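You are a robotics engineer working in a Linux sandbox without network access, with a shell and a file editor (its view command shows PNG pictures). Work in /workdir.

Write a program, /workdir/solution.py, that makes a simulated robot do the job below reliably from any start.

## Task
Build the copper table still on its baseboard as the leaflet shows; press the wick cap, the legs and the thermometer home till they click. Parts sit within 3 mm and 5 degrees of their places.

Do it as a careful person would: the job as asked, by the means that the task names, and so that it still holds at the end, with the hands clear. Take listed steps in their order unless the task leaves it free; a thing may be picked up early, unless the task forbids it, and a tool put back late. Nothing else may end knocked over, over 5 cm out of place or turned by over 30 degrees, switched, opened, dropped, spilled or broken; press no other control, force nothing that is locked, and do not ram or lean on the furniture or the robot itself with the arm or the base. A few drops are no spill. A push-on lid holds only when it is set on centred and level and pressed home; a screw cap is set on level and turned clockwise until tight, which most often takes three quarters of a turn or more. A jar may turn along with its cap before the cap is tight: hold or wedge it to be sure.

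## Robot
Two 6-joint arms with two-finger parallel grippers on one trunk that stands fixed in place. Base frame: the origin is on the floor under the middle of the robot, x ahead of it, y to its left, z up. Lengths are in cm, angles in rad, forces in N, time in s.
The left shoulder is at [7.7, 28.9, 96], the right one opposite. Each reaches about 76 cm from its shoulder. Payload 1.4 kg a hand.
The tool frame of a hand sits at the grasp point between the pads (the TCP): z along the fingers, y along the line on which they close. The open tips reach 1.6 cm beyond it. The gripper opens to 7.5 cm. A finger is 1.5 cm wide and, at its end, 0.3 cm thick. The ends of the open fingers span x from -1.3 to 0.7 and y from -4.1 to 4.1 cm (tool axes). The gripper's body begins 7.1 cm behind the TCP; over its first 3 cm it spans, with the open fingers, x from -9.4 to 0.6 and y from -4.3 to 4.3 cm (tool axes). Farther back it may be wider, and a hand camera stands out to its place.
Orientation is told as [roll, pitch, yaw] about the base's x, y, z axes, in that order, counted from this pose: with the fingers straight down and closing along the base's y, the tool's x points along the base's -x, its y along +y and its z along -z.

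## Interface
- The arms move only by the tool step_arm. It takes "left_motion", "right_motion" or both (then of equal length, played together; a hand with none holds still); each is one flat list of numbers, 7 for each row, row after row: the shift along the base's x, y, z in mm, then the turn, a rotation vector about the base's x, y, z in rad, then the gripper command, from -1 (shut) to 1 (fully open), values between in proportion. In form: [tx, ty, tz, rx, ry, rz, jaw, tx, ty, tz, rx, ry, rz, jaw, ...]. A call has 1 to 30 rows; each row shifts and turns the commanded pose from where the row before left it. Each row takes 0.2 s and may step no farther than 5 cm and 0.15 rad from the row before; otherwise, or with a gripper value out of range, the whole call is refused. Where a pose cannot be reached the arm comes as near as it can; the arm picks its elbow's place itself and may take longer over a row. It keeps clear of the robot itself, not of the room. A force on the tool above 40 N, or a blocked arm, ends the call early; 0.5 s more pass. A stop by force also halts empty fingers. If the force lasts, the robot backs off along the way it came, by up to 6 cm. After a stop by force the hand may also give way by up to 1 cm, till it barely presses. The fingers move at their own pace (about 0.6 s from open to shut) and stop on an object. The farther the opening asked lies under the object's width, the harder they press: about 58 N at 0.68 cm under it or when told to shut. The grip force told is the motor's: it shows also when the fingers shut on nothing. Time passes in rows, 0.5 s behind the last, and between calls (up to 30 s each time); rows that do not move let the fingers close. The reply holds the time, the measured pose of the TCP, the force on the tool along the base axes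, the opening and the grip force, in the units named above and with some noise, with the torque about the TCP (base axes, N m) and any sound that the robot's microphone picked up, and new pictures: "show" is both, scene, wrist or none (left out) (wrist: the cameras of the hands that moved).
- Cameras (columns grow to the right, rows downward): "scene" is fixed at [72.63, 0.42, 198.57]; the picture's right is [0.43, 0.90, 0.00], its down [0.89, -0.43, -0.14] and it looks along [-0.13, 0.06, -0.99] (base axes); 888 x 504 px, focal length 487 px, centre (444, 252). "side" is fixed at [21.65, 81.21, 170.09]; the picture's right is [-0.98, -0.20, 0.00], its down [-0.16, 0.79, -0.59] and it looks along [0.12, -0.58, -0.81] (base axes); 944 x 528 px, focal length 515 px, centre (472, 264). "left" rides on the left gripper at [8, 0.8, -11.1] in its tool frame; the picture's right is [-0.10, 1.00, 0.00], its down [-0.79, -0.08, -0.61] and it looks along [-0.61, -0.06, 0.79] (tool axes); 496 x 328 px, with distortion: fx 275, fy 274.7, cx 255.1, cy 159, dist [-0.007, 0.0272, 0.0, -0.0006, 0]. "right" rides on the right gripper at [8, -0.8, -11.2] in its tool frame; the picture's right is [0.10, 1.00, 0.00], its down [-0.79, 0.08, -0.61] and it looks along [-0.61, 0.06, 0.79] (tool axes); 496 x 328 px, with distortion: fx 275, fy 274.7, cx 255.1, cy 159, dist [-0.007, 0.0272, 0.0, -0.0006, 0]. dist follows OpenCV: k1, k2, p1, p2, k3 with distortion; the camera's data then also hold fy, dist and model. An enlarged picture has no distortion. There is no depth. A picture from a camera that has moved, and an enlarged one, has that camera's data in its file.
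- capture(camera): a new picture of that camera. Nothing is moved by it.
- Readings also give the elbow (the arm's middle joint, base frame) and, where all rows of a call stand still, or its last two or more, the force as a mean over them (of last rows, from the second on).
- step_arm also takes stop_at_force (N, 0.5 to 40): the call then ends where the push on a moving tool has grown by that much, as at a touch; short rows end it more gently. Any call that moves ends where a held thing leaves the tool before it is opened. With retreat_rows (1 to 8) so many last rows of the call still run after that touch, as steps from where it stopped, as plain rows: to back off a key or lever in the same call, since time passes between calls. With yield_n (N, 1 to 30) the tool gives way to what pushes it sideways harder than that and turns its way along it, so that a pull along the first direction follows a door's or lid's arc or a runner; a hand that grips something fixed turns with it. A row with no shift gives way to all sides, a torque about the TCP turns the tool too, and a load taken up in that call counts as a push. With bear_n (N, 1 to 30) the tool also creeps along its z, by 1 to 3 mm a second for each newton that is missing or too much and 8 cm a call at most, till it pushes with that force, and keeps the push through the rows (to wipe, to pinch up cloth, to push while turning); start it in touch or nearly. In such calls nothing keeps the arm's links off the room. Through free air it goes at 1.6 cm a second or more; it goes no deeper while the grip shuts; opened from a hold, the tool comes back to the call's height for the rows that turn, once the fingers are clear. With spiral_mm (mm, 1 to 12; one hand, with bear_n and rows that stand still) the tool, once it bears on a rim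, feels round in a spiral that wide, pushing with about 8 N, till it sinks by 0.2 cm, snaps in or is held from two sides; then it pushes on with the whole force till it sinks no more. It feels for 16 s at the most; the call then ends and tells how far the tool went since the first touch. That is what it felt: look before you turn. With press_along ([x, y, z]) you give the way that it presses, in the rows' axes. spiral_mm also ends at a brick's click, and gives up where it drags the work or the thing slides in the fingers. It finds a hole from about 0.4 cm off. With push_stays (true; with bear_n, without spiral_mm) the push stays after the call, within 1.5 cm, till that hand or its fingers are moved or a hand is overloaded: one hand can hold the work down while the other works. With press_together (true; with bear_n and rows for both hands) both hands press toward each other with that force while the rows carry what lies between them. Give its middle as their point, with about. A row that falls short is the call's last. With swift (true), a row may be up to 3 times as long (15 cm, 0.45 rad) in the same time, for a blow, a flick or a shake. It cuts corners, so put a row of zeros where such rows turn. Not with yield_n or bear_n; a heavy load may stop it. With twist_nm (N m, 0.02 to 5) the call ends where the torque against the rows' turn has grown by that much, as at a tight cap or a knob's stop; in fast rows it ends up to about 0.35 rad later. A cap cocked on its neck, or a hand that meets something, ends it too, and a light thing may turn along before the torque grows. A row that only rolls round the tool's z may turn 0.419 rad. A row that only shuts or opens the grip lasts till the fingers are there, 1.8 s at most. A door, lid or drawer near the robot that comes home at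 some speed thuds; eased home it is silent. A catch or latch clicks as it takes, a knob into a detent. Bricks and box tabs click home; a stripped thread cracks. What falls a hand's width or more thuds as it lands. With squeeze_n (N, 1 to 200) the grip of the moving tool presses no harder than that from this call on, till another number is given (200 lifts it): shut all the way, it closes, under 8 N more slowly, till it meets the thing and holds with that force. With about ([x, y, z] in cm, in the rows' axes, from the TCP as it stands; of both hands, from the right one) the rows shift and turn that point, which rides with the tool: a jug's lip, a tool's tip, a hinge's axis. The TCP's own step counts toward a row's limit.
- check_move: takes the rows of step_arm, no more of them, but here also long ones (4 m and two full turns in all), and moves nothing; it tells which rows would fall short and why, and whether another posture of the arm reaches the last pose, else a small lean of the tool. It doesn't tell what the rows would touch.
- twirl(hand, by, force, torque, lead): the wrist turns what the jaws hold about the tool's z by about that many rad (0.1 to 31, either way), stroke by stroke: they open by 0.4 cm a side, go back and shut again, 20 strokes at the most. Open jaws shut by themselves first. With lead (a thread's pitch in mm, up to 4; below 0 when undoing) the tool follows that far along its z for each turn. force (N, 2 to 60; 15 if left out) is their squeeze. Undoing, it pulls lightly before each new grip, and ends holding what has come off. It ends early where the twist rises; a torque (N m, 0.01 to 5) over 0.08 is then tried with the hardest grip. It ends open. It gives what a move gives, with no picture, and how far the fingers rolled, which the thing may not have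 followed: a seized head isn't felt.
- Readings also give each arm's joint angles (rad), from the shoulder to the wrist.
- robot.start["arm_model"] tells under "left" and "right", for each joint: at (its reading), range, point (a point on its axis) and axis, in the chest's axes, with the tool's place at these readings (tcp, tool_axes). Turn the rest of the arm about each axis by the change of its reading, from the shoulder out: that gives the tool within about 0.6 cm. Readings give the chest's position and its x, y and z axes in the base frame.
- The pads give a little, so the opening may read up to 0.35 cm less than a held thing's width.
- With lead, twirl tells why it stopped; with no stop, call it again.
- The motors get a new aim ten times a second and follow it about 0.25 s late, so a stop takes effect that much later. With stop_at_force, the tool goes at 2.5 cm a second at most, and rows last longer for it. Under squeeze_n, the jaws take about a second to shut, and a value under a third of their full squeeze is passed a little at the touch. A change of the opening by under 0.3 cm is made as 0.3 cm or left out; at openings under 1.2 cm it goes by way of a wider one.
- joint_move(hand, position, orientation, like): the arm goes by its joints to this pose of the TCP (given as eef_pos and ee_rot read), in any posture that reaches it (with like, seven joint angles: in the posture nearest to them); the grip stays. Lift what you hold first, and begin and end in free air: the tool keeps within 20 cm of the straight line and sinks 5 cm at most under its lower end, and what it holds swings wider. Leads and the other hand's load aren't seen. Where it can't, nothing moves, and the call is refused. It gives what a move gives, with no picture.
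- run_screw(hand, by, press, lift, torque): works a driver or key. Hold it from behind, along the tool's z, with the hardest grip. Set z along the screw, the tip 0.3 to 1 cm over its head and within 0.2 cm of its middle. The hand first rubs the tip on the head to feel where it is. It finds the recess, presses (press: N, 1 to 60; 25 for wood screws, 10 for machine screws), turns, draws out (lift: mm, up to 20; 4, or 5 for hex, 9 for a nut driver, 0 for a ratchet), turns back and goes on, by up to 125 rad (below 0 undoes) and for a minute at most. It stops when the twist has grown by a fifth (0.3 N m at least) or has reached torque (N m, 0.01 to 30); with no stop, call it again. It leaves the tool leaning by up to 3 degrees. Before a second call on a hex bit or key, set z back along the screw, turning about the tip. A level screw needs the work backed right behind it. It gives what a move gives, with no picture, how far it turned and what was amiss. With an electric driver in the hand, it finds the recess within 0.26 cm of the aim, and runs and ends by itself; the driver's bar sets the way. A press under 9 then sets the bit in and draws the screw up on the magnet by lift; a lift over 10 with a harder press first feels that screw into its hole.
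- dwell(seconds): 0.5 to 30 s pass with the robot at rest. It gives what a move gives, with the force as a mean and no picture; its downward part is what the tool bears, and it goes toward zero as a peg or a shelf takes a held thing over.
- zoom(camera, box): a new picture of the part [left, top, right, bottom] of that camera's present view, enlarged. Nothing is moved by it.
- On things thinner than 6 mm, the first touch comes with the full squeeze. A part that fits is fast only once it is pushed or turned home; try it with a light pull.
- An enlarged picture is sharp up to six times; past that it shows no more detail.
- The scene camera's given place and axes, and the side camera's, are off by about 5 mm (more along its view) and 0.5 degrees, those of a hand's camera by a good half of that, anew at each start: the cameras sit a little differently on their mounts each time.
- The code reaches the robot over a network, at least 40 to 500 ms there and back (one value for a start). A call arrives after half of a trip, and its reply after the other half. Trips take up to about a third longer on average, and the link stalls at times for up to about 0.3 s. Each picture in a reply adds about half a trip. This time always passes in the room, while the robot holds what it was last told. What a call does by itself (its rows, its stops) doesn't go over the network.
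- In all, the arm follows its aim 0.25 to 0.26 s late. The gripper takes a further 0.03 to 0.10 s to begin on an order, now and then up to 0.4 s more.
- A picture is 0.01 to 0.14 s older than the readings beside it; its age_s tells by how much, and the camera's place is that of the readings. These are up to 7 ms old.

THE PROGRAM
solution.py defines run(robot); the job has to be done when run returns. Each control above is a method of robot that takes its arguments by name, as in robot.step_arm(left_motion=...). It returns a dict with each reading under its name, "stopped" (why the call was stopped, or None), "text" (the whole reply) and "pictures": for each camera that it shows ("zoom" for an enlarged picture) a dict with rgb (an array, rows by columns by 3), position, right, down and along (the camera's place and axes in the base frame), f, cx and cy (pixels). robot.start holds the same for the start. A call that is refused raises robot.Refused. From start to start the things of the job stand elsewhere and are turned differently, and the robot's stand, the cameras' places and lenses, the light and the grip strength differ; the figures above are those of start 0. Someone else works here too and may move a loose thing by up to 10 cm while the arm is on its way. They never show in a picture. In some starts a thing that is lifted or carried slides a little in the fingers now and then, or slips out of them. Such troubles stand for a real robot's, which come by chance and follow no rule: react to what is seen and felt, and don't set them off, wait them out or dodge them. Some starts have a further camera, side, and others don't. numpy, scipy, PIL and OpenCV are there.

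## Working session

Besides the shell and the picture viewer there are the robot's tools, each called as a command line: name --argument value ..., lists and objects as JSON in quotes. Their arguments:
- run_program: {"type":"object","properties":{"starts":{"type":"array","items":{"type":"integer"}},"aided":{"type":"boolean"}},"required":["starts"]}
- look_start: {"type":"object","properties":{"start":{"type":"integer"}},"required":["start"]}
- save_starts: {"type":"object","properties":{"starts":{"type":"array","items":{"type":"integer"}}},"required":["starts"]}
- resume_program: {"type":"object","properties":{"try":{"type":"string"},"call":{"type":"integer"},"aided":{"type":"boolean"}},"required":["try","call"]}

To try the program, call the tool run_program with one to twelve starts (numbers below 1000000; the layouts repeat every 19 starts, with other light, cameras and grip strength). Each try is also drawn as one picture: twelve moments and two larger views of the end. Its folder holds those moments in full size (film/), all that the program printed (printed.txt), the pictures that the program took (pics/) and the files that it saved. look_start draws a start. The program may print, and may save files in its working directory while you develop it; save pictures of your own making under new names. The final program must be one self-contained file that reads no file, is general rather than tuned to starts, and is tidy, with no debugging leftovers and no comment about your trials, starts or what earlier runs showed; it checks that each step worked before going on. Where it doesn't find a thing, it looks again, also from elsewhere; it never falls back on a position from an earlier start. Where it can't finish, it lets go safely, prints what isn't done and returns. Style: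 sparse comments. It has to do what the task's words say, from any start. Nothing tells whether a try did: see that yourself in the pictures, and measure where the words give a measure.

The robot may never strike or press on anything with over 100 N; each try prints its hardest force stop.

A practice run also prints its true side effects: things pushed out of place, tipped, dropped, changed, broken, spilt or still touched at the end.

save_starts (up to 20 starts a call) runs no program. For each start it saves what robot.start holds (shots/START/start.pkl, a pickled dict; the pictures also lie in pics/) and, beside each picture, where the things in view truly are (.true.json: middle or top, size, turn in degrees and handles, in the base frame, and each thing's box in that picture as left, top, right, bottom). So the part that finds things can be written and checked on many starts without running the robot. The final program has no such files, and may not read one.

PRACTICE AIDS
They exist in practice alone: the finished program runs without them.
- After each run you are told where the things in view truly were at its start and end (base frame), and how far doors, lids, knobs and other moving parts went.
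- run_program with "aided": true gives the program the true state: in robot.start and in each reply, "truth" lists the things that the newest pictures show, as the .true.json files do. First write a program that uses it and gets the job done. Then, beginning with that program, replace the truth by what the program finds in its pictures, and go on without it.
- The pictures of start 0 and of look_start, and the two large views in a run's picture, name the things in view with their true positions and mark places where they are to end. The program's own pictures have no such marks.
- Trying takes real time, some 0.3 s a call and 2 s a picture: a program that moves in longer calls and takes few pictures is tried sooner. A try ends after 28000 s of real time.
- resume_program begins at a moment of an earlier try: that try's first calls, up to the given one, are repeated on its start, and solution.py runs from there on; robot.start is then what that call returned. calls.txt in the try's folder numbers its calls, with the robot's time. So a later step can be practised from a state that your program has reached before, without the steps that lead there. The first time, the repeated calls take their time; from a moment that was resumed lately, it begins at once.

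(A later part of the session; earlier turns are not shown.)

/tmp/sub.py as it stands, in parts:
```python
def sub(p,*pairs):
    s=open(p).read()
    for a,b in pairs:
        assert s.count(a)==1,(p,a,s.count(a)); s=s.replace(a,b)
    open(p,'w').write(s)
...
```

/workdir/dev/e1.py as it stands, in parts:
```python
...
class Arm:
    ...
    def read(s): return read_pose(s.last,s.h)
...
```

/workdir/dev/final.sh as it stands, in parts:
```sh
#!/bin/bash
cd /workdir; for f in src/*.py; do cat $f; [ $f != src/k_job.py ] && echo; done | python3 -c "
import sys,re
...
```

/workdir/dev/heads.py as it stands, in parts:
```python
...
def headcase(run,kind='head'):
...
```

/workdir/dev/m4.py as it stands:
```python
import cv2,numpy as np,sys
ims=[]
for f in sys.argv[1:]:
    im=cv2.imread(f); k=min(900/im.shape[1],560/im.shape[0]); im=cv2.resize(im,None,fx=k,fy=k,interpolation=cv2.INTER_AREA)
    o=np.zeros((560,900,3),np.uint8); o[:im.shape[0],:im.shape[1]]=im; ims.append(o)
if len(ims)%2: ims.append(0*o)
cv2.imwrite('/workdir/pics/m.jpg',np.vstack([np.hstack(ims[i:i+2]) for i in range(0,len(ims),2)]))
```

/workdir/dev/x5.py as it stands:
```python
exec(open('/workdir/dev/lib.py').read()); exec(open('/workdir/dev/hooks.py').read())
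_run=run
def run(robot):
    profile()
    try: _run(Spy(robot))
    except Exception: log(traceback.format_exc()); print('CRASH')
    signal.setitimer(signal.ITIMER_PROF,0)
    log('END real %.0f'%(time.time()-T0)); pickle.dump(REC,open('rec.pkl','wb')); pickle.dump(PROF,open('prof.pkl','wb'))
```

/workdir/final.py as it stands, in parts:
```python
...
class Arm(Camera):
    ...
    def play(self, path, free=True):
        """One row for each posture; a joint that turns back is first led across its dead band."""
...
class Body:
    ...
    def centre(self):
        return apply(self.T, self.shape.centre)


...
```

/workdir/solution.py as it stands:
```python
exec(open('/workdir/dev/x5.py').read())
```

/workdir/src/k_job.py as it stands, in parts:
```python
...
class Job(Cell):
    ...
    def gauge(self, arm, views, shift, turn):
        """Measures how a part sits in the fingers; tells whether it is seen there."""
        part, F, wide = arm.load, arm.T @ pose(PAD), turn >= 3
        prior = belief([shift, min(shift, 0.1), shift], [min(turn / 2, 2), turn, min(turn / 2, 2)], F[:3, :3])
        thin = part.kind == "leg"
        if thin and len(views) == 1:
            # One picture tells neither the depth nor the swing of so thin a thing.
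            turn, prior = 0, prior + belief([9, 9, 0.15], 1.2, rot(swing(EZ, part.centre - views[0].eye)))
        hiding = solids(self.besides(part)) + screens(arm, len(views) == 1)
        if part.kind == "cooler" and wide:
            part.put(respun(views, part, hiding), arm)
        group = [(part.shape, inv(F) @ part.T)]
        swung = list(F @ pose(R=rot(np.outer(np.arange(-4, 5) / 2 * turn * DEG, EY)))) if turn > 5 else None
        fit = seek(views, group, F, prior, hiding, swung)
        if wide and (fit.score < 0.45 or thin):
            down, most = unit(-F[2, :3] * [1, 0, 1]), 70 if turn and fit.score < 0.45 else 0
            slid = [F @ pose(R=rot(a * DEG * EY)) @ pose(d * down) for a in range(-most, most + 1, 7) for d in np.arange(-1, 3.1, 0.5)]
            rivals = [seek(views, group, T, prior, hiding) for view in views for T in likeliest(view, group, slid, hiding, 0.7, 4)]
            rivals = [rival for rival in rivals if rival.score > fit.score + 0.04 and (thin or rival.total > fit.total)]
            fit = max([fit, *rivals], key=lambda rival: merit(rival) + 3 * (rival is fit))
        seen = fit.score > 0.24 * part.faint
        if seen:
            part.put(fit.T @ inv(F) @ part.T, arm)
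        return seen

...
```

```bash
cd /workdir; cat > /tmp/e4.py <<'E'
exec(open('dev/sub.py').read())
sub('src/k_job.py',
('''            rivals = [rival for rival in rivals if rival.score > fit.score + 0.04 and (thin or rival.total > fit.total)]
''','''            # A part seldom slides upward, so that takes a much better fit.
            odds = [0.12 if (rival.T - F)[2, 3] > 0.5 else 0.04 for rival in rivals]
            rivals = [r for r, lead in zip(rivals, odds) if r.score > fit.score + lead and (thin or r.total > fit.total)]
'''))
E
python3 /tmp/e4.py; cat dev/final.sh; dev/final.sh; python3 /tmp/unused.py; wc final.py; awk 'length>140' final.py | head; sed -n 1,40p final.py; grep -n "open(\|/workdir\|pickle\|truth" final.py
```

```text
#!/bin/bash
cd /workdir; for f in src/*.py; do cat $f; [ $f != src/k_job.py ] && echo; done | python3 -c "
import sys,re
s=sys.stdin.read(); s=re.sub(r'\n{2,}(# -{20})',r'\n\n\n\1',s); open('/workdir/final.py','w').write(s.rstrip()+'\n')"
edges unused {'eye'}
placed unused {'given'}
known unused {'others'}
spots unused {'radius'}
stands_out unused {'known'}
long lines 0 140
['# For each joint: the dead band of its friction and the slack of its gears (rad), and its stiffness (N m / rad).', '# Spheres along the arm: between which two points of its skeleton, how far along, and their radius.', '# on, at: its seat; gates: the heights over the seat at which it enters something; play: how far aside it may be then;', '# turns: in how many turned ways it fits (36 for round parts); click: the push (N) to allow for;', '# pads: (height on its axis, width there, cost) of the places to grip it', '# Further pads for a part that has fallen over, each with its distance from the axis.', '# A tight part is pressed straight first, then rocked by so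 many degrees.', '# What lies flat on the table is pinched with the very corners of the fingertips.', '# A lying leg may be met aslant: the closing fingers swing it round.', '# For each thing, the plainest first: a point in its thickest part, and a radius that it covers there from any side.', '# A tilt that was measured at the fingers does not hold for the arm far from there.', "# The baseboard stands flat on the table, so any height or tilt in the fit is the camera's error.", '# One picture tells neither the depth nor the swing of so thin a thing.', '# A part seldom slides upward, so that takes a much better fit.', "# The hand's own camera tells little along its line of sight."]
  2100  14491 109476 final.py
"""Builds the copper table still on its baseboard, in the leaflet's order.

Each thing is found by fitting the outline of its shape to the pictures. A part is gripped, measured in the fingers,
lined up over its seat while the other hand's camera watches from the side, pressed home and checked.
"""
import collections
import contextlib
import functools
import itertools

import cv2
import numpy as np
from scipy.sparse.csgraph import dijkstra
from scipy.spatial import ConvexHull, cKDTree
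from scipy.spatial.transform import Rotation

cv2.setNumThreads(1)
DEG = np.pi / 180
EX, EY, EZ = np.eye(3)
AXES = np.r_[np.eye(3), -np.eye(3)]
norm = np.linalg.norm


# ---------------------------------------------------------------- rigid motions (cm, rad)

def unit(v):
    v = np.asarray(v, float)
    return v / (norm(v, axis=-1, keepdims=True) + 1e-12)


def rot(v):
    return Rotation.from_rotvec(v).as_matrix()


def rotvec(R):
    return Rotation.from_matrix(R).as_rotvec()


def pose(p=(0, 0, 0), R=np.eye(3)):
    p, R = np.asarray(p, float), np.asarray(R, float)
```

```bash
cd /workdir; cat > /tmp/t3.py <<'E'
import sys; sys.argv=['x']
exec(open('/workdir/dev/heads.py').read())
c=headcase('032_start109','glass'); 
j=play(c,lambda w,j,arm,part,v: print(w,part.centre.round(2)),2)
E
python3 /tmp/t3.py 2>&1 | tail -8; rm -rf src_033; cp -r src src_033; grep -n '"""' final.py | cut -d: -f2- | sed 's/^ *//' | cut -c1-135 | head -130; python3 -c "
import ast;ast.parse(open('/workdir/final.py').read());print('ok')"; cp final.py solution.py
```

```text
gauge [ 31.3  -26.6   79.36]
gauge [ 39.51 -14.51  79.11]
measure [ 39.54 -14.81  79.98]
measure [ 39.84 -14.98  78.98]
"""Builds the copper table still on its baseboard, in the leaflet's order.
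"""
"""The shift and turn that take pose A to pose B."""
"""The shortest turn from direction a to direction b."""
"""A turned solid. Its (r, z) profile runs anticlockwise; `skip` lists corners that show no edge."""
"""A convex solid; only the listed pairs of corners count as edges."""
"""An undistorted picture; T is the camera's pose."""
"""Visible edge points of a shape, their pixels and their outward normals in the picture."""
"""Offsets along the normals at which the picture has an edge, and how clear each is (0 to 1)."""
"""Pixels along n that the points move for a shift and for a turn about a point."""
"""The part of the picture that shows the room round a point."""
"""For each of 12 directions, how much more of such an edge lies at a pixel than round about."""
"""The edge score of an outline at every shift of up to `window` pixels."""
"""An information matrix from the doubts in place (cm) and turn (degrees) along the given axes."""
"""Moves a group of shapes, rigidly tied to the pose T, onto the edges in the pictures."""
"""Slides each guessed pose over the picture; gives the best as (score, guess, pixel shift)."""
"""The few guessed poses, unlike each other, that come within `reach` of fitting a picture best."""
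"""A fit that may start further off than the edges lie apart."""
"""Tool axes: the camera looks toward `yaw`, and the fingers lean forward from straight down."""
"""The tool's pose, and a point on each joint's axis with that axis."""
"""The shift of a point of the tool, and the tool's turn, for each joint's turn."""
"""Joint angles for tool poses, and how far (rad) they stay from the limits; below 0 is out of reach."""
"""A step did not go as meant."""
"""The robot, its newest readings and the clicks that it has heard."""
"""A fixed camera; `drift` corrects its given place."""
"""An enlarged picture of the room round a point."""
"""The whole view again, pieced together from nine enlarged pictures."""
"""How far the links bend under their own weight, unseen by the motors."""
"""Works in true poses: `bias`, `mount` and `drift` correct what the motors and the camera's data tell.
"""
"""One row for each set of joint commands; tells whether the robot took them all as given."""
"""After a move in free air, a joint that has turned is led by just its dead band."""
"""One row for each posture; a joint that turns back is first led across its dead band."""
"""A fine move for a point of the tool; a joint that would bring more doubt than gain stays still."""
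"""Goes straight to a pose, then takes out what the soft joints leave."""
"""Goes straight down in short steps; tells whether nothing held the hand up."""
"""The commands that push straight down: each joint is led on by as much as its share of the force bends it."""
"""Pushes down firmly for a moment, rocking the hand by some degrees, and lets off again."""
"""Takes off, step by step, whatever push the readings show; a light one may be just the joints' friction."""
"""Goes through the postures, easing into and out of each."""
"""A thing whose pose is kept relative to what carries it; `clarity` is how well it showed when last seen."""
"""How thick a finger is, and where its back edge lies."""
"""The tool's pose; the shoulder, the elbow, the forearm's two ends, the wrist and the motor on top of it."""
"""The middles of spheres that wrap the fingers, the hand and the arm."""
"""What an arm hides from a camera."""
"""Tells how much room an arm has among the given solids and the other arm."""
"""The room left round the fingers, round the rest of the arm and round what it carries."""
"""Whether the straight way between two postures keeps the room asked for, less so near its ends."""
"""Postures to pass on a clear way to the goal."""
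"""Tool poses in a part's frame, by hold and by turn about its axis; the widths and costs of the holds."""
"""Whether holds are at a place of a part that goes down into another."""
"""How often a step has gone wrong in about this posture."""
"""How awkward each tool pose is for an arm: infinite where it is out of reach or has no room."""
"""For each hold, the least cost among the turns that leave a part looking the same."""
"""The shift that takes open fingers clear of a part, if there is one and the hand can also rise."""
"""Postures with room to spare from which a hand's camera has the point in clear view, and where that camera is."""
"""The pose on the table with this turn, with the thing's core over the origin."""
"""All the poses in which a part can come to rest."""
"""The pose put down on the table or the baseboard, if it is that near."""
"""The poses in which a part may be left on the table, the handiest first."""
"""The belief in the pose of a thing that stands, or lies and may have rolled."""
"""The fit of a thing at rest near the pose T."""
"""The fit of a nearly round thing in its best turn about its own axis."""
"""The pose of the cooler or the head, turned about its axis if its spout clearly shows elsewhere."""
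"""The pose of a lying leg or glass, whose two ends are easily mistaken."""
"""Searches a picture for things that stand out from the table's own colour."""
"""Places where a core of this radius may be."""
"""The best fits of a thing anywhere on the table."""
"""Whether a thing at this pose is on the table, and covers something that is not yet accounted for."""
"""Searches only where the picture shows colours that an earlier one did not have there or close by."""
"""How far (0 to 1) the changes bear out a part at this pose; a half where it would not show."""
"""The solids that may stand between a camera and the given bodies."""
"""A picture of the room round a point, with the camera's place corrected by what it sees of the still."""
"""Takes a hand to the posture from which it best sees a part from across the line of sight `own`, if it can."""
"""The fixed cameras, then the hands' cameras over one place after another."""
"""Looks at a part from near by and from the side, and takes the fit that this bears out best."""
"""Examines the likeliest places of a part that has strayed."""
"""Places a thing by its best fit in a survey."""
"""Looks for whatever is not surely placed, from one camera after another."""
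"""Checks with the scene camera that each thing is still where it was."""
"""Looks at the baseboard from several sides and works out the offsets of the arms and of their stand."""
"""For a while, things stand as they will when a part's turn has come."""
"""How far a part has to rise to come free of a place, and how hard it is pressed there."""
"""For each tool pose, how much more of a part is hidden from the hand's camera than need be."""
"""The cost, arm, hold and width that take a part from one pose to another."""
"""Poses in which a part can be set down between the other things, and how cramped each is."""
"""The best way to a goal with a new grip on the table between: its cost, the first plan and that place."""
"""The plan for a part, and the place on the table where it is to be gripped anew, if it needs one."""
"""Measures a part that stands or lies with a hand's camera."""
"""Measures how a part sits in the fingers; tells whether it is seen there."""
"""The shift and turn that would take the part in the hand to the goal."""
"""The goal, turned to suit the arm that holds the part, and the way out for its fingers, if there are any."""
"""Brings the part in the hand over a place, allowing for any slide on the way."""
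"""Brings the other hand's camera to where it sees the part and its seat from the side."""
"""Lines the part up as it glides down to each opening, and lowers it; tells whether it went into the last."""
"""Bears on the part, in ever firmer strokes if it is one that clicks; tells whether it is home."""
"""Sets the part in the hand down wherever its hold allows, if need be from a finger's width up."""
"""Moves a part now if the still, once it is built up, would be in the way."""
"""Takes a part in a hold that suits its seat, by way of other places on the table if need be."""
"""Gets both hands clear after a mishap, and notes a part that has left the fingers."""
"""One try at the next step."""
"""Works through the steps; gives the parts that are not in place."""
ok
```

run_program --starts '[126,128,110,111,112,113,114,115]'

```text
start 126: the program ran to its end; ended at 2011 s after 931 calls; force stops 0; side effects: none; picture: runs/033_start126/film.png
truly, at the start (base frame, cm): still baseboard middle [48.8, -3.3, 78.4], turned -147.0 degrees; spirit burner middle [43.8, 17.5, 75.8], turned -88.0 degrees; stand ring middle [54.1, 33.5, 75.9], turned -79.0 degrees; copper boiler middle [32.4, 29.6, 78.4], turned -93.0 degrees; herb sieve middle [38.3, 41.8, 76.8], turned -7.0 degrees; onion head middle [39.8, -36.8, 78.9], turned 95.0 degrees; receiving glass middle [25.9, -11.2, 76.3], turned -137.0 degrees; copper cooler middle [26.3, -32.8, 77.9], turned -30.0 degrees; copper coil middle [72.6, -51.5, 76.6], turned 104.0 degrees; wick cap middle [27.3, 8.9, 75.3], turned -7.0 degrees; stand leg middle [54.5, -22.5, 79.6], turned -90.0 degrees; stand leg middle [54.5, -26.0, 79.6], turned -90.0 degrees; stand leg middle [54.5, -29.5, 79.6],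 turned -90.0 degrees; dial thermometer middle [62.3, -32.3, 75.8], turned -65.0 degrees; ring rest middle [54.1, 33.5, 74.9], turned -99.0 degrees; drilled parts block middle [54.5, -31.7, 75.1], turned -90.0 degrees
truly, at the end (base frame, cm): still baseboard middle [48.7, -3.4, 78.4], turned -147.0 degrees; spirit burner middle [55.9, 1.2, 77.6], turned -88.0 degrees; stand ring middle [55.8, 1.2, 85.0], turned -147.0 degrees; copper boiler middle [55.8, 1.1, 87.1], turned -129.0 degrees; herb sieve middle [55.7, 1.1, 90.9], turned -63.0 degrees; onion head middle [51.6, -1.5, 95.3], turned -147.0 degrees; receiving glass middle [38.9, -9.7, 78.1], turned 177.0 degrees; copper cooler middle [43.4, -6.8, 85.9], turned -148.0 degrees; copper coil middle [44.9, -5.8, 87.1], turned 46.0 degrees; wick cap middle [55.9, 1.2, 79.9], turned 66.0 degrees; stand leg middle [59.0, -3.6, 80.8], turned -47.0 degrees; stand leg middle [58.5, 6.4, 80.8], turned -66.0 degrees; stand leg middle [50.1, 1.0, 80.8], turned -56.0 degrees; dial thermometer middle [55.7, 1.1, 98.8], turned 155.0 degrees; safety goggles middle [-32.0, 68.0, 99.7], turned 105.0 degrees
Trying again, as the left arm was stopped: stopped in row 8 (left hand): the held thing left the tool; the commanded pose is now the measured one.
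The still is built.

start 128: the program ran to its end; ended at 3733 s after 2040 calls; force stops 0; side effects: none; picture: runs/033_start128/film.png
truly, at the start (base frame, cm): still baseboard middle [38.8, -3.7, 78.4], turned -83.0 degrees; spirit burner middle [22.9, -7.7, 75.8], turned -112.0 degrees; stand ring middle [56.6, 22.2, 75.9], turned -95.0 degrees; copper boiler middle [34.9, 25.1, 78.4], turned 82.0 degrees; herb sieve middle [28.7, 41.2, 76.8], turned 120.0 degrees; onion head middle [39.6, -33.4, 78.9], turned -86.0 degrees; receiving glass middle [31.3, -27.2, 76.3], turned 98.0 degrees; copper cooler middle [26.2, -40.0, 77.9], turned -144.0 degrees; copper coil middle [47.4, -46.8, 76.7], turned -74.0 degrees; wick cap middle [54.1, -15.1, 75.3], turned 117.0 degrees; stand leg middle [52.6, -25.8, 79.6], turned -89.0 degrees; stand leg middle [52.7, -29.3, 79.6], turned -89.0 degrees; stand leg middle [52.8, -32.8, 79.6], turned -89.0 degrees; dial thermometer middle [23.4, -20.4, 75.8], turned -123.0 degrees; drilled parts block middle [52.8, -35.1, 75.1], turned -89.0 degrees; ring rest middle [56.6, 22.2, 74.9], turned -115.0 degrees
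truly, at the end (base frame, cm): still baseboard middle [38.8, -3.7, 78.4], turned -83.0 degrees; spirit burner middle [37.8, 4.8, 77.6], turned -15.0 degrees; stand ring middle [37.7, 4.8, 85.0], turned 157.0 degrees; copper boiler middle [37.7, 4.8, 87.1], turned 39.0 degrees; herb sieve middle [37.8, 4.8, 90.9], turned 17.0 degrees; onion head middle [39.6, -33.4, 78.9], turned -86.0 degrees; receiving glass middle [40.1, -15.3, 78.1], turned 16.0 degrees; copper cooler middle [39.2, -10.0, 85.9], turned -96.0 degrees; copper coil middle [29.6, -37.7, 76.6], turned -150.0 degrees; stand leg middle [43.5, 5.5, 80.8], turned -43.0 degrees; stand leg middle [35.5, -0.5, 80.8], turned -53.0 degrees; stand leg middle [34.3, 9.4, 80.8], turned -32.0 degrees; dial thermometer middle [23.4, -20.4, 75.8], turned -123.0 degrees
Trying again, as the right arm was stopped: stopped in row 5 (right hand): the held thing left the tool; the commanded pose is now the measured one.
Trying again, as the coil does not go in.
Trying again, as the coil does not go in.
Trying again, as the coil does not go in.
Trying again, as the coil does not go in.
Trying again, as the coil does not go in.
Trying again, as the coil does not go in.
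Trying again, as the coil does not go in.
Trying again, as the coil does not go in.
Trying again, as the coil does not go in.
Trying again, as the coil does not go in.
Trying again, as the coil does not go in.
Trying again, as the coil does not go in.
Not in place: coil, head, thermometer.

start 110: the program ran to its end; ended at 1887 s after 907 calls; force stops 0; side effects: none; picture: runs/033_start110/film.png
truly, at the start (base frame, cm): still baseboard middle [44.3, -4.3, 78.4], turned -98.0 degrees; spirit burner middle [28.3, -1.5, 75.8], turned 100.0 degrees; stand ring middle [42.8, 29.1, 75.9], turned -89.0 degrees; copper boiler middle [25.8, 32.2, 78.4], turned -48.0 degrees; herb sieve middle [44.5, 45.6, 76.8], turned 50.0 degrees; onion head middle [29.4, -41.0, 78.9], turned -176.0 degrees; receiving glass middle [44.0, -33.4, 76.3], turned -162.0 degrees; copper cooler middle [25.8, -22.1, 77.9], turned 35.0 degrees; copper coil middle [65.0, -58.6, 76.6], turned 105.0 degrees; wick cap middle [53.6, 16.4, 75.3], turned 129.0 degrees; stand leg middle [53.5, -30.9, 79.6], turned -90.0 degrees; stand leg middle [53.5, -34.4, 79.6], turned -90.0 degrees; stand leg middle [53.5, -37.9, 79.6], turned -90.0 degrees; dial thermometer middle [57.6, -30.0, 75.8], turned -92.0 degrees; ring rest middle [42.8, 29.1, 74.9], turned -109.0 degrees; drilled parts block middle [53.5, -40.1, 75.1], turned -90.0 degrees
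truly, at the end (base frame, cm): still baseboard middle [44.3, -4.3, 78.4], turned -98.0 degrees; spirit burner middle [45.4, 4.2, 77.6], turned 132.0 degrees; stand ring middle [45.4, 4.1, 85.0], turned 143.0 degrees; copper boiler middle [45.4, 4.2, 87.1], turned -116.0 degrees; herb sieve middle [45.3, 4.2, 90.9], turned -7.0 degrees; onion head middle [44.7, -0.7, 95.3], turned -97.0 degrees; receiving glass middle [42.9, -15.9, 78.1], turned -69.0 degrees; copper cooler middle [43.4, -10.6, 85.9], turned -98.0 degrees; copper coil middle [43.6, -8.7, 87.1], turned 137.0 degrees; wick cap middle [45.4, 4.2, 79.9], turned 91.0 degrees; stand leg middle [51.2, 3.4, 80.8], turned -48.0 degrees; stand leg middle [43.2, 9.5, 80.8], turned -37.0 degrees; stand leg middle [41.9, -0.4, 80.8], turned -46.0 degrees; dial thermometer middle [45.3, 4.2, 98.8], turned 174.0 degrees
Trying again, as a pose is out of the right arm's reach.
The still is built.

start 111: the program ran to its end; ended at 1574 s after 882 calls; force stops 0; side effects: none; picture: runs/033_start111/film.png
truly, at the start (base frame, cm): still baseboard middle [43.0, 10.0, 78.4], turned -90.0 degrees; spirit burner middle [26.7, 13.6, 75.8], turned -103.0 degrees; stand ring middle [54.0, 38.7, 75.9], turned -86.0 degrees; copper boiler middle [27.6, 30.6, 78.4], turned -80.0 degrees; herb sieve middle [60.4, 23.4, 76.8], turned -95.0 degrees; onion head middle [43.6, -22.0, 78.9], turned -86.0 degrees; receiving glass middle [22.9, -0.7, 76.3], turned 128.0 degrees; copper cooler middle [29.3, -15.0, 77.9], turned -26.0 degrees; copper coil middle [37.9, -30.6, 76.6], turned -41.0 degrees; wick cap middle [29.6, -3.2, 75.3], turned -180.0 degrees; stand leg middle [53.5, -14.3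, 79.6], turned -92.0 degrees; stand leg middle [53.4, -17.8, 79.6], turned -92.0 degrees; stand leg middle [53.2, -21.3, 79.6], turned -92.0 degrees; dial thermometer middle [57.3, -5.9, 75.8], turned 125.0 degrees; drilled parts block middle [53.1, -23.5, 75.1], turned -92.0 degrees; ring rest middle [54.0, 38.7, 74.9], turned -106.0 degrees
truly, at the end (base frame, cm): still baseboard middle [43.0, 10.0, 78.4], turned -90.0 degrees; spirit burner middle [43.0, 18.5, 77.6], turned -44.0 degrees; stand ring middle [42.9, 18.5, 85.0], turned 150.0 degrees; copper boiler middle [42.9, 18.4, 87.1], turned -101.0 degrees; herb sieve middle [42.8, 18.5, 90.9], turned -86.0 degrees; onion head middle [42.9, 13.5, 95.3], turned -89.0 degrees; receiving glass middle [43.0, -1.9, 78.1], turned 18.0 degrees; copper cooler middle [43.0, 3.6, 85.9], turned -90.0 degrees; copper coil middle [43.0, 5.5, 87.1], turned -24.0 degrees; wick cap middle [43.0, 18.5, 79.9], turned -160.0 degrees; stand leg middle [48.8, 18.5, 80.8], turned -68.0 degrees; stand leg middle [40.1, 13.5, 80.8], turned -51.0 degrees; stand leg middle [40.1, 23.5, 80.8], turned -41.0 degrees; dial thermometer middle [42.8, 18.4, 98.8], turned 159.0 degrees
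The still is built.

start 112: the program ran to its end; ended at 1475 s after 852 calls; force stops 0; side effects: none; picture: runs/033_start112/film.png
truly, at the start (base frame, cm): still baseboard middle [53.8, 6.6, 78.4], turned -84.0 degrees; spirit burner middle [38.0, 14.7, 75.8], turned -56.0 degrees; stand ring middle [64.0, 36.4, 75.9], turned -85.0 degrees; copper boiler middle [43.0, 34.0, 78.4], turned 70.0 degrees; herb sieve middle [31.8, 37.7, 76.8], turned 141.0 degrees; onion head middle [38.8, -8.5, 78.9], turned -86.0 degrees; receiving glass middle [30.8, -11.5, 76.3], turned -77.0 degrees; copper cooler middle [38.2, -24.9, 77.9], turned 156.0 degrees; copper coil middle [71.6, 6.5, 76.6], turned -165.0 degrees; wick cap middle [29.8, 4.9, 75.3], turned -2.0 degrees; stand leg middle [57.4, -16.1, 79.6], turned -108.0 degrees; stand leg middle [56.3, -19.4, 79.6], turned -108.0 degrees; stand leg middle [55.2, -22.7, 79.6], turned -108.0 degrees; dial thermometer middle [61.0, -18.4, 76.2], turned -65.0 degrees; drilled parts block middle [54.5, -24.9, 75.1], turned -108.0 degrees
truly, at the end (base frame, cm): still baseboard middle [53.8, 6.6, 78.4], turned -84.0 degrees; spirit burner middle [52.9, 15.1, 77.6], turned -50.0 degrees; stand ring middle [52.8, 15.0, 85.0], turned -84.0 degrees; copper boiler middle [52.8, 15.1, 87.1], turned 46.0 degrees; herb sieve middle [52.8, 15.1, 90.9], turned 56.0 degrees; onion head middle [53.3, 10.2, 95.3], turned -82.0 degrees; receiving glass middle [54.8, -5.2, 78.1], turned -81.0 degrees; copper cooler middle [54.4, 0.2, 85.9], turned -84.0 degrees; copper coil middle [54.3, 2.1, 87.1], turned 22.0 degrees; wick cap middle [52.9, 15.1, 79.9], turned 134.0 degrees; stand leg middle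 [58.7, 15.6, 80.8], turned -85.0 degrees; stand leg middle [50.5, 9.8, 80.8], turned -56.0 degrees; stand leg middle [49.5, 19.7, 80.8], turned -102.0 degrees; dial thermometer middle [52.7, 15.1, 98.8], turned 152.0 degrees; safety goggles middle [-27.0, 73.0, 99.7], turned 105.0 degrees
The still is built.

start 113: the program ran to its end; ended at 1606 s after 943 calls; force stops 0; side effects: none; picture: runs/033_start113/film.png
truly, at the start (base frame, cm): still baseboard middle [48.0, 0.0, 78.4], turned -90.0 degrees; spirit burner middle [62.0, 13.9, 75.8], turned 125.0 degrees; stand ring middle [54.2, 30.9, 75.9], turned -63.0 degrees; copper boiler middle [36.1, 27.9, 78.4], turned 125.0 degrees; herb sieve middle [49.3, 45.1, 76.8], turned 138.0 degrees; onion head middle [36.7, -30.6, 78.9], turned -74.0 degrees; receiving glass middle [32.0, -7.4, 76.3], turned 148.0 degrees; copper cooler middle [30.7, 3.8, 77.9], turned 143.0 degrees; copper coil middle [66.7, -6.7, 76.6], turned -174.0 degrees; wick cap middle [27.5, 12.6, 75.3], turned -78.0 degrees; stand leg middle [56.0, -23.8, 79.6], turned -73.0 degrees; stand leg middle [57.0, -27.2, 79.6], turned -73.0 degrees; stand leg middle [58.0, -30.5, 79.6], turned -73.0 degrees; dial thermometer middle [63.0, 3.4, 75.8], turned 45.0 degrees; ring rest middle [54.2, 30.9, 74.9], turned -83.0 degrees; drilled parts block middle [58.6, -32.7, 75.1], turned -73.0 degrees
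truly, at the end (base frame, cm): still baseboard middle [48.0, 0.0, 78.4], turned -90.0 degrees; spirit burner middle [48.1, 8.4, 77.6], turned 115.0 degrees; stand ring middle [48.0, 8.5, 85.0], turned -90.0 degrees; copper boiler middle [48.0, 8.5, 87.1], turned 105.0 degrees; herb sieve middle [48.0, 8.5, 90.9], turned 89.0 degrees; onion head middle [47.9, 3.6, 95.3], turned -90.0 degrees; receiving glass middle [48.0, -11.9, 78.1], turned 68.0 degrees; copper cooler middle [47.9, -6.4, 85.9], turned -91.0 degrees; copper coil middle [47.9, -4.5, 87.1], turned 94.0 degrees; wick cap middle [48.1, 8.4, 79.9], turned -87.0 degrees; stand leg middle [53.8, 8.5, 80.8], turned -47.0 degrees; stand leg middle [45.1, 13.5, 80.8], turned -28.0 degrees; stand leg middle [45.1, 3.5, 80.8], turned -31.0 degrees; dial thermometer middle [48.0, 8.5, 98.8], turned 66.0 degrees
Trying again, as a pose is out of the right arm's reach.
The still is built.

start 114: the program ran to its end; ended at 1716 s after 974 calls; force stops 0; side effects: none; picture: runs/033_start114/film.png
truly, at the start (base frame, cm): still baseboard middle [48.0, 10.0, 78.4], turned -90.0 degrees; spirit burner middle [61.3, 15.0, 75.8], turned 80.0 degrees; stand ring middle [44.3, 39.3, 75.9], turned -88.0 degrees; copper boiler middle [28.9, 20.4, 78.4], turned -106.0 degrees; herb sieve middle [41.3, 58.7, 76.8], turned 163.0 degrees; onion head middle [43.6, -18.8, 78.9], turned -97.0 degrees; receiving glass middle [62.5, -20.2, 76.3], turned 81.0 degrees; copper cooler middle [31.6, -15.3, 77.9], turned -27.0 degrees; copper coil middle [80.7, -34.8, 76.6], turned 130.0 degrees; wick cap middle [33.0, -2.2, 75.3], turned -42.0 degrees; stand leg middle [54.7, -15.8, 79.6],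 turned -95.0 degrees; stand leg middle [54.4, -19.3, 79.6], turned -95.0 degrees; stand leg middle [54.1, -22.8, 79.6], turned -95.0 degrees; dial thermometer middle [62.5, 2.4, 75.8], turned -168.0 degrees; ring rest middle [44.3, 39.3, 74.9], turned -108.0 degrees; drilled parts block middle [53.9, -25.0, 75.1], turned -95.0 degrees
truly, at the end (base frame, cm): still baseboard middle [48.0, 10.0, 78.4], turned -90.0 degrees; spirit burner middle [47.9, 18.6, 77.6], turned 61.0 degrees; stand ring middle [48.0, 18.5, 85.0], turned 150.0 degrees; copper boiler middle [47.9, 18.6, 87.1], turned -106.0 degrees; herb sieve middle [47.9, 18.7, 90.9], turned 112.0 degrees; onion head middle [47.9, 13.7, 95.3], turned -90.0 degrees; receiving glass middle [48.1, -1.8, 78.1], turned 122.0 degrees; copper cooler middle [48.0, 3.6, 85.9], turned -89.0 degrees; copper coil middle [47.9, 5.6, 87.1], turned 83.0 degrees; stand leg middle [53.8, 18.5, 80.8], turned -118.0 degrees; stand leg middle [45.1, 23.5, 80.8], turned -39.0 degrees; stand leg middle [45.1, 13.5, 80.8], turned -62.0 degrees; dial thermometer middle [47.9, 18.6, 98.8], turned -141.0 degrees
Trying again, as there is no clear way for the right arm.
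The still is built.

start 115: the program ran to its end; ended at 1672 s after 1042 calls; force stops 0; side effects: none; picture: runs/033_start115/film.png
truly, at the start (base frame, cm): still baseboard middle [55.6, 9.1, 78.4], turned -93.0 degrees; spirit burner middle [39.3, -4.9, 75.8], turned 151.0 degrees; stand ring middle [64.3, 38.4, 75.9], turned -66.0 degrees; copper boiler middle [44.1, 40.9, 78.4], turned -1.0 degrees; herb sieve middle [42.9, 56.0, 76.8], turned -7.0 degrees; onion head middle [51.8, -20.2, 78.9], turned -92.0 degrees; receiving glass middle [42.1, -29.9, 76.3], turned 64.0 degrees; copper cooler middle [39.9, -18.2, 77.9], turned -40.0 degrees; copper coil middle [41.1, -35.0, 76.6], turned -69.0 degrees; wick cap middle [45.1, 31.2, 75.3], turned -51.0 degrees; stand leg middle [64.5, -12.5, 79.6], turned -90.0 degrees; stand leg middle [64.5, -16.0, 79.6], turned -90.0 degrees; stand leg middle [64.5, -19.5, 79.6], turned -90.0 degrees; dial thermometer middle [75.4, -22.3, 75.8], turned 21.0 degrees
truly, at the end (base frame, cm): still baseboard middle [55.5, 9.1, 78.4], turned -93.0 degrees; spirit burner middle [55.8, 17.6, 77.6], turned 168.0 degrees; stand ring middle [55.8, 17.5, 85.0], turned -93.0 degrees; copper boiler middle [55.9, 17.5, 87.1], turned -35.0 degrees; herb sieve middle [55.8, 17.5, 90.9], turned -52.0 degrees; onion head middle [55.6, 12.6, 95.3], turned -92.0 degrees; receiving glass middle [55.0, -2.6, 78.1], turned 42.0 degrees; copper cooler middle [55.1, 2.7, 85.9], turned -93.0 degrees; copper coil middle [55.2, 4.6, 87.2], turned -56.0 degrees; wick cap middle [55.8, 17.6, 79.9], turned 45.0 degrees; stand leg middle [61.7, 17.3, 80.8], turned -62.0 degrees; stand leg middle [53.2, 22.7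, 80.8], turned 1.0 degrees; stand leg middle [52.7, 12.7, 80.8], turned -90.0 degrees; dial thermometer middle [55.8, 17.5, 98.8], turned 154.0 degrees
Trying again, as there is less room round the thermometer than it seemed.
Trying again, as there is no clear way for the right arm.
The still is built.
```

```bash
cd /workdir; ls -ld --time-style=full-iso runs/033_*; for d in runs/033_*; do ls -l --time-style=full-iso $d/printed.txt $d/solution.py | awk '{print $7,$9}'; done; uptime; ls runs/033_start128 runs/033_start128/film; ls runs/033_start128/pics | wc -l
```

```text
drwxr-xr-x 4 agent agent 4096 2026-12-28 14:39:49.998955750 +0000 runs/033_start110
drwxr-xr-x 4 agent agent 4096 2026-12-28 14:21:50.378955750 +0000 runs/033_start111
drwxr-xr-x 4 agent agent 4096 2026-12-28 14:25:59.794955750 +0000 runs/033_start112
drwxr-xr-x 4 agent agent 4096 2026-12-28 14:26:01.714955750 +0000 runs/033_start113
drwxr-xr-x 4 agent agent 4096 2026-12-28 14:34:44.554955750 +0000 runs/033_start114
drwxr-xr-x 4 agent agent 4096 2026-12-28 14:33:10.802955750 +0000 runs/033_start115
drwxr-xr-x 4 agent agent 4096 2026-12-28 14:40:53.662955750 +0000 runs/033_start126
drwxr-xr-x 4 agent agent 4096 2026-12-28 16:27:28.686955750 +0000 runs/033_start128
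14:38:30.098955750 runs/033_start110/printed.txt
13:15:16.022266647 runs/033_start110/solution.py
14:19:19.594955750 runs/033_start111/printed.txt
13:15:36.361741300 runs/033_start111/solution.py
14:23:36.958955750 runs/033_start112/printed.txt
13:15:17.909827729 runs/033_start112/solution.py
14:23:24.374955750 runs/033_start113/printed.txt
13:15:38.131597046 runs/033_start113/solution.py
14:33:38.054955750 runs/033_start114/printed.txt
13:15:16.758986251 runs/033_start114/solution.py
14:30:11.230955750 runs/033_start115/printed.txt
13:15:37.223638403 runs/033_start115/solution.py
14:39:33.946955750 runs/033_start126/printed.txt
13:15:17.344571898 runs/033_start126/solution.py
16:22:08.938955750 runs/033_start128/printed.txt
13:15:38.347700580 runs/033_start128/solution.py
 16:30:16 up 22:23,  0 users,  load average: 0.03, 0.05, 0.09
runs/033_start128:
calls.txt
film
film.png
pics
printed.txt
solution.py

runs/033_start128/film:
00_0s.png
01_122s.png
02_354s.png
03_612s.png
04_934s.png
05_1267s.png
06_1635s.png
07_2289s.png
08_2579s.png
09_2903s.png
10_3473s.png
11_3733s.png
2294
```

View /workdir/runs/033_start128/film.png

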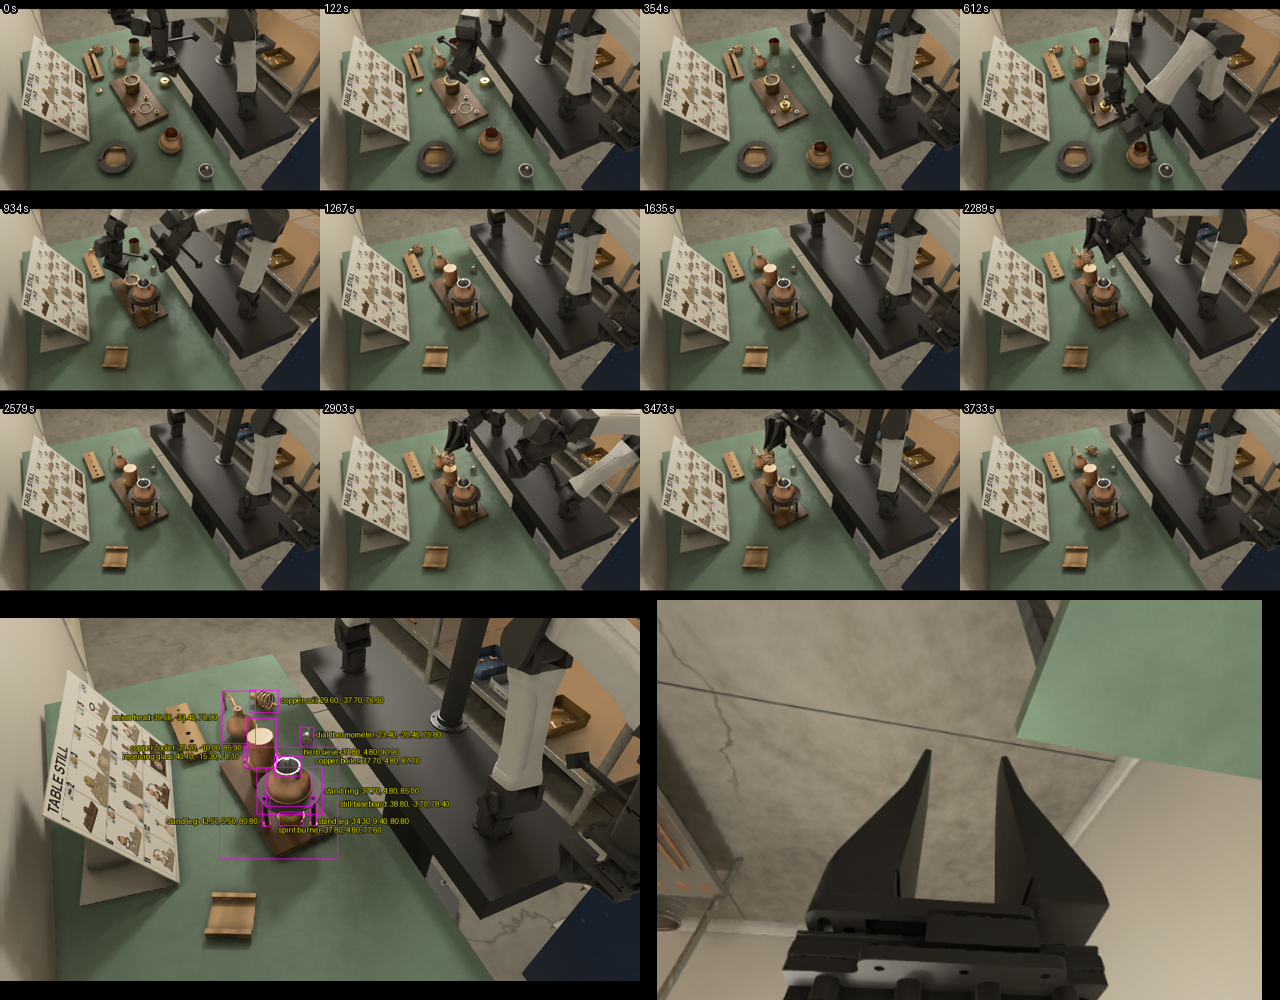

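```bash
cd /workdir; sed -n '/^def end_for_end/,/^class /p' src/h_survey.py; sed -n '/^def respun/,/^def /p' src/h_survey.py; sed -n '/^def as_fallen/,/^def doubt_at_rest/p' src/h_survey.py; awk '$2>935 && $2<1270' runs/033_start128/calls.txt | awk '{printf "%s:%s:%s ",$1,$2,substr($4,1,1)}' | fold -w 200; echo; ls runs/033_start128/pics | grep png | awk -F_ '$1>500 && $1<700' | tr '\n' ' ' | fold -w 200
```

```text
def end_for_end(view, part, T, others):
    """The pose of a lying leg or glass, whose two ends are easily mistaken."""
    if part.kind not in ("leg", "glass") or abs(T[2, 2]) > 0.7:
        return T
    F, group = T @ pose(part.shape.centre), [(part.shape, pose(-part.shape.centre))]
    guesses = [F @ pose(d * EZ, rot(a * EX)) for a in (0, np.pi) for d in np.arange(-1.5, 1.6, 0.3)]
    return max((Fit([view], group, U, belief(0.1, 1), others, (6, 3)) for U in guesses), key=merit).T @ group[0][1]


def within(corners, P, margin):
    sides = ConvexHull(corners[:, :2]).equations
    return (P[..., :2] @ sides[:, :2].T + sides[:, 2]).max(-1) < margin


class Survey:
def respun(views, part, others):
    """The pose of the cooler or the head, turned about its axis if its spout clearly shows elsewhere."""
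    T, (can, spout) = part.T, map(Shape, part.shape.solids)
    prior, others, turns, gates = belief(0.05, [0.1, 0.1, 4], T[:3, :3]), [*others, (can, T)], np.arange(-1, 71) * 5, (10, 5, 3)
    if part.kind == "head":
        views = [view.smaller(max(1, 0.09 * view.f / norm(part.centre - view.eye))) for view in views]
        turns, gates = wrap(np.arange(-1, 29), 30), (3,)
    fits = [Fit(views, [(spout, np.eye(4))], U, prior, others, gates) for U in T @ spin(turns * DEG)]
    best = max(fits, key=merit)
    return T @ spin(heading((inv(T) @ best.T)[:, 0])) if best.score > 0.42 and merit(best) > max(map(merit, fits[:3])) + 4 else T


def end_for_end(view, part, T, others):
def as_fallen(kind):
    """All the poses in which a part can come to rest."""
    if kind == "ring":
        return [resting(kind, np.eye(3))]
    cloud, i = SHAPES[kind].cloud, np.arange(3000)
    z = 1 - (2 * i + 1) / len(i)
    ups = np.r_[[EZ, -EZ], np.c_[np.sqrt(1 - z * z) * np.cos(2.4 * i), np.sqrt(1 - z * z) * np.sin(2.4 * i), z]]
    height = -((cloud[ConvexHull(cloud).vertices] - cloud.mean(0)) @ ups.T).min(0)
    stable, kept = height <= height[cKDTree(ups).query(ups, 25)[1]].min(1), []
    for up in ups[stable][np.argsort(height[stable])]:
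        alike = [abs(np.arccos(u[2]) - np.arccos(up[2])) < 0.25 if kind in ROUND + ("coil",) else u @ up > 0.9 for u in kept]
        if not any(alike):
            kept.append(up)
    return [resting(kind, rot(np.pi * EX) if up[2] == -1 else rot(swing(up, EZ))) for up in kept[:5]]


def as_leaning(kind):
    rolls, step = {"head": (6, 20), "coil": (2, 15)}.get(kind, (1, 15))
    tilts = {"ring": range(15, 90, 15), "leg": (55, 75, 105, 125), "glass": (20, 70, 110)}.get(kind, range(15, 180, step))
    return [resting(kind, rot(tilt * DEG * EY) @ rot(roll * 2 * np.pi / rolls * EZ)) for tilt in tilts for roll in range(rolls)]


def grounded(shape, T, most):
    """The pose put down on the table or the baseboard, if it is that near."""
    high = apply(T, shape.cloud)[:, 2].min() - TABLE
    high -= BOARD_TOP * (high > 1.45)
    return shifted(T, -high * EZ) if high < most else T


def as_set_down(kind):
    """The poses in which a part may be left on the table, the handiest first."""
    return as_laid_out(kind)[:kind != "leg"] + [T for T in as_fallen(kind) if abs(T[2, 2]) < 0.6 or kind == "ring"][:2]


def doubt_at_rest(T, shift, turn):
491:935.4:z 492:938.4:s 493:938.5:z 494:939.3:z 495:943.6:s 496:943.7:z 497:944.4:z 498:947.6:s 499:947.7:z 500:948.3:z 501:950.9:s 502:951.0:z 503:951.9:z 504:958.4:s 505:958.5:z 506:959.4:z 507:961.
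5:s 508:962.3:s 509:962.5:z 510:963.4:z 511:965.8:s 512:967.1:s 513:967.3:z 514:968.0:z 515:970.1:s 516:971.7:s 517:973.4:s 518:973.5:z 519:974.2:z 520:975.0:z 521:976.2:z 522:984.5:s 523:988.5:s 524:
988.7:z 525:989.5:z 526:990.8:z 527:991.1:c 528:991.3:c 529:995.3:s 530:995.4:z 531:997.3:s 532:997.5:z 533:999.6:s 534:1001.7:s 535:1003.2:s 536:1003.3:z 537:1007.3:s 538:1008.6:s 539:1012.2:s 540:10
12.3:z 541:1013.3:z 542:1014.8:z 543:1015.1:z 544:1016.8:c 545:1017.0:z 546:1017.3:z 547:1017.5:z 548:1017.7:z 549:1018.0:z 550:1018.2:z 551:1018.5:z 552:1018.7:z 553:1019.0:z 554:1053.5:s 555:1053.6:
z 556:1058.1:s 557:1059.7:c 558:1059.9:c 559:1066.3:s 560:1066.4:z 561:1067.6:s 562:1069.2:s 563:1069.4:z 564:1076.3:s 565:1080.5:s 566:1082.2:s 567:1083.6:s 568:1083.8:z 569:1092.4:s 570:1093.6:s 571
:1093.8:z 572:1098.1:s 573:1099.0:s 574:1099.8:s 575:1100.6:s 576:1101.5:s 577:1102.4:s 578:1103.2:s 579:1104.0:s 580:1104.9:s 581:1105.7:s 582:1106.6:s 583:1108.3:s 584:1109.9:s 585:1110.0:z 586:1113
.4:s 587:1116.9:s 588:1117.1:z 589:1118.9:s 590:1119.0:z 591:1120.8:s 592:1122.3:s 593:1122.4:z 594:1129.0:s 595:1129.2:z 596:1137.9:s 597:1138.0:z 598:1138.6:z 599:1149.0:s 600:1150.8:s 601:1151.0:z 
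602:1151.9:z 603:1154.4:s 604:1154.5:z 605:1155.4:z 606:1158.1:s 607:1158.2:z 608:1159.2:z 609:1161.4:s 610:1162.3:s 611:1163.1:s 612:1163.2:z 613:1164.3:z 614:1166.5:s 615:1166.7:z 616:1167.6:z 617:1
169.9:s 618:1171.0:s 619:1171.1:z 620:1171.9:z 621:1183.6:s 622:1185.5:s 623:1185.6:z 624:1186.6:z 625:1190.1:s 626:1190.3:z 627:1191.3:z 628:1193.8:s 629:1193.9:z 630:1194.9:z 631:1197.0:s 632:1197.8
:s 633:1198.7:s 634:1198.8:z 635:1199.5:z 636:1201.7:s 637:1201.8:z 638:1202.8:z 639:1205.2:s 640:1206.3:s 641:1208.2:s 642:1208.3:z 643:1208.9:z 644:1222.8:s 645:1224.9:s 646:1225.0:z 647:1225.7:z 64
8:1228.6:s 649:1228.8:z 650:1229.4:z 651:1231.9:s 652:1232.0:z 653:1232.7:z 654:1234.7:s 655:1235.5:s 656:1236.4:s 657:1237.2:s 658:1237.3:z 659:1237.9:z 660:1240.5:s 661:1241.7:s 662:1241.9:z 663:124
2.5:z 664:1244.8:s 665:1246.5:s 666:1248.1:s 667:1248.2:z 668:1249.1:z 669:1249.7:z 670:1250.9:z 671:1259.4:s 672:1265.1:s 673:1265.2:z 674:1266.0:z 675:1267.0:z 676:1267.3:c 677:1267.5:c 
501_zoom.png 502_zoom.png 503_zoom.png 506_zoom.png 507_zoom.png 508_zoom.png 509_scene.png 510_side.png 512_zoom.png 515_zoom.png 519_zoom.png 521_zoom.png 523_zoom.png 524_zoom.png 528_zoom.png 529_
zoom.png 531_zoom.png 532_zoom.png 534_zoom.png 535_zoom.png 537_zoom.png 538_zoom.png 540_zoom.png 541_zoom.png 543_zoom.png 544_zoom.png 547_zoom.png 548_zoom.png 551_zoom.png 552_zoom.png 556_zoom.
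png 557_zoom.png 558_zoom.png 559_zoom.png 563_zoom.png 564_zoom.png 565_zoom.png 566_scene.png 567_side.png 569_zoom.png 571_zoom.png 575_zoom.png 579_zoom.png 580_zoom.png 581_zoom.png 582_zoom.png 
583_scene.png 584_zoom.png 585_zoom.png 586_zoom.png 587_zoom.png 588_zoom.png 589_zoom.png 590_zoom.png 591_zoom.png 592_zoom.png 594_zoom.png 596_scene.png 597_side.png 599_zoom.png 602_zoom.png 607
_zoom.png 610_zoom.png 624_zoom.png 628_zoom.png 630_zoom.png 633_zoom.png 635_zoom.png 637_zoom.png 638_zoom.png 641_zoom.png 642_zoom.png 644_zoom.png 645_zoom.png 647_zoom.png 648_zoom.png 652_zoom
.png 653_zoom.png 655_zoom.png 656_zoom.png 659_zoom.png 660_zoom.png 664_zoom.png 665_zoom.png 667_zoom.png 668_zoom.png 670_zoom.png 671_zoom.png 675_zoom.png 676_zoom.png 678_zoom.png 679_zoom.png 
683_zoom.png 684_zoom.png 687_zoom.png 688_zoom.png 690_zoom.png 691_zoom.png 693_zoom.png 694_zoom.png 699_zoom.png 
```

```bash
cd /workdir; P=runs/033_start128/pics; python3 dev/m4.py $P/575_zoom.png $P/583_scene.png $P/594_zoom.png $P/599_zoom.png $P/602_zoom.png $P/607_zoom.png $P/610_zoom.png $P/624_zoom.png $P/628_zoom.png $P/630_zoom.png $P/633_zoom.png $P/637_zoom.png
```

```text
(no output)
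```

View /workdir/pics/m.jpg

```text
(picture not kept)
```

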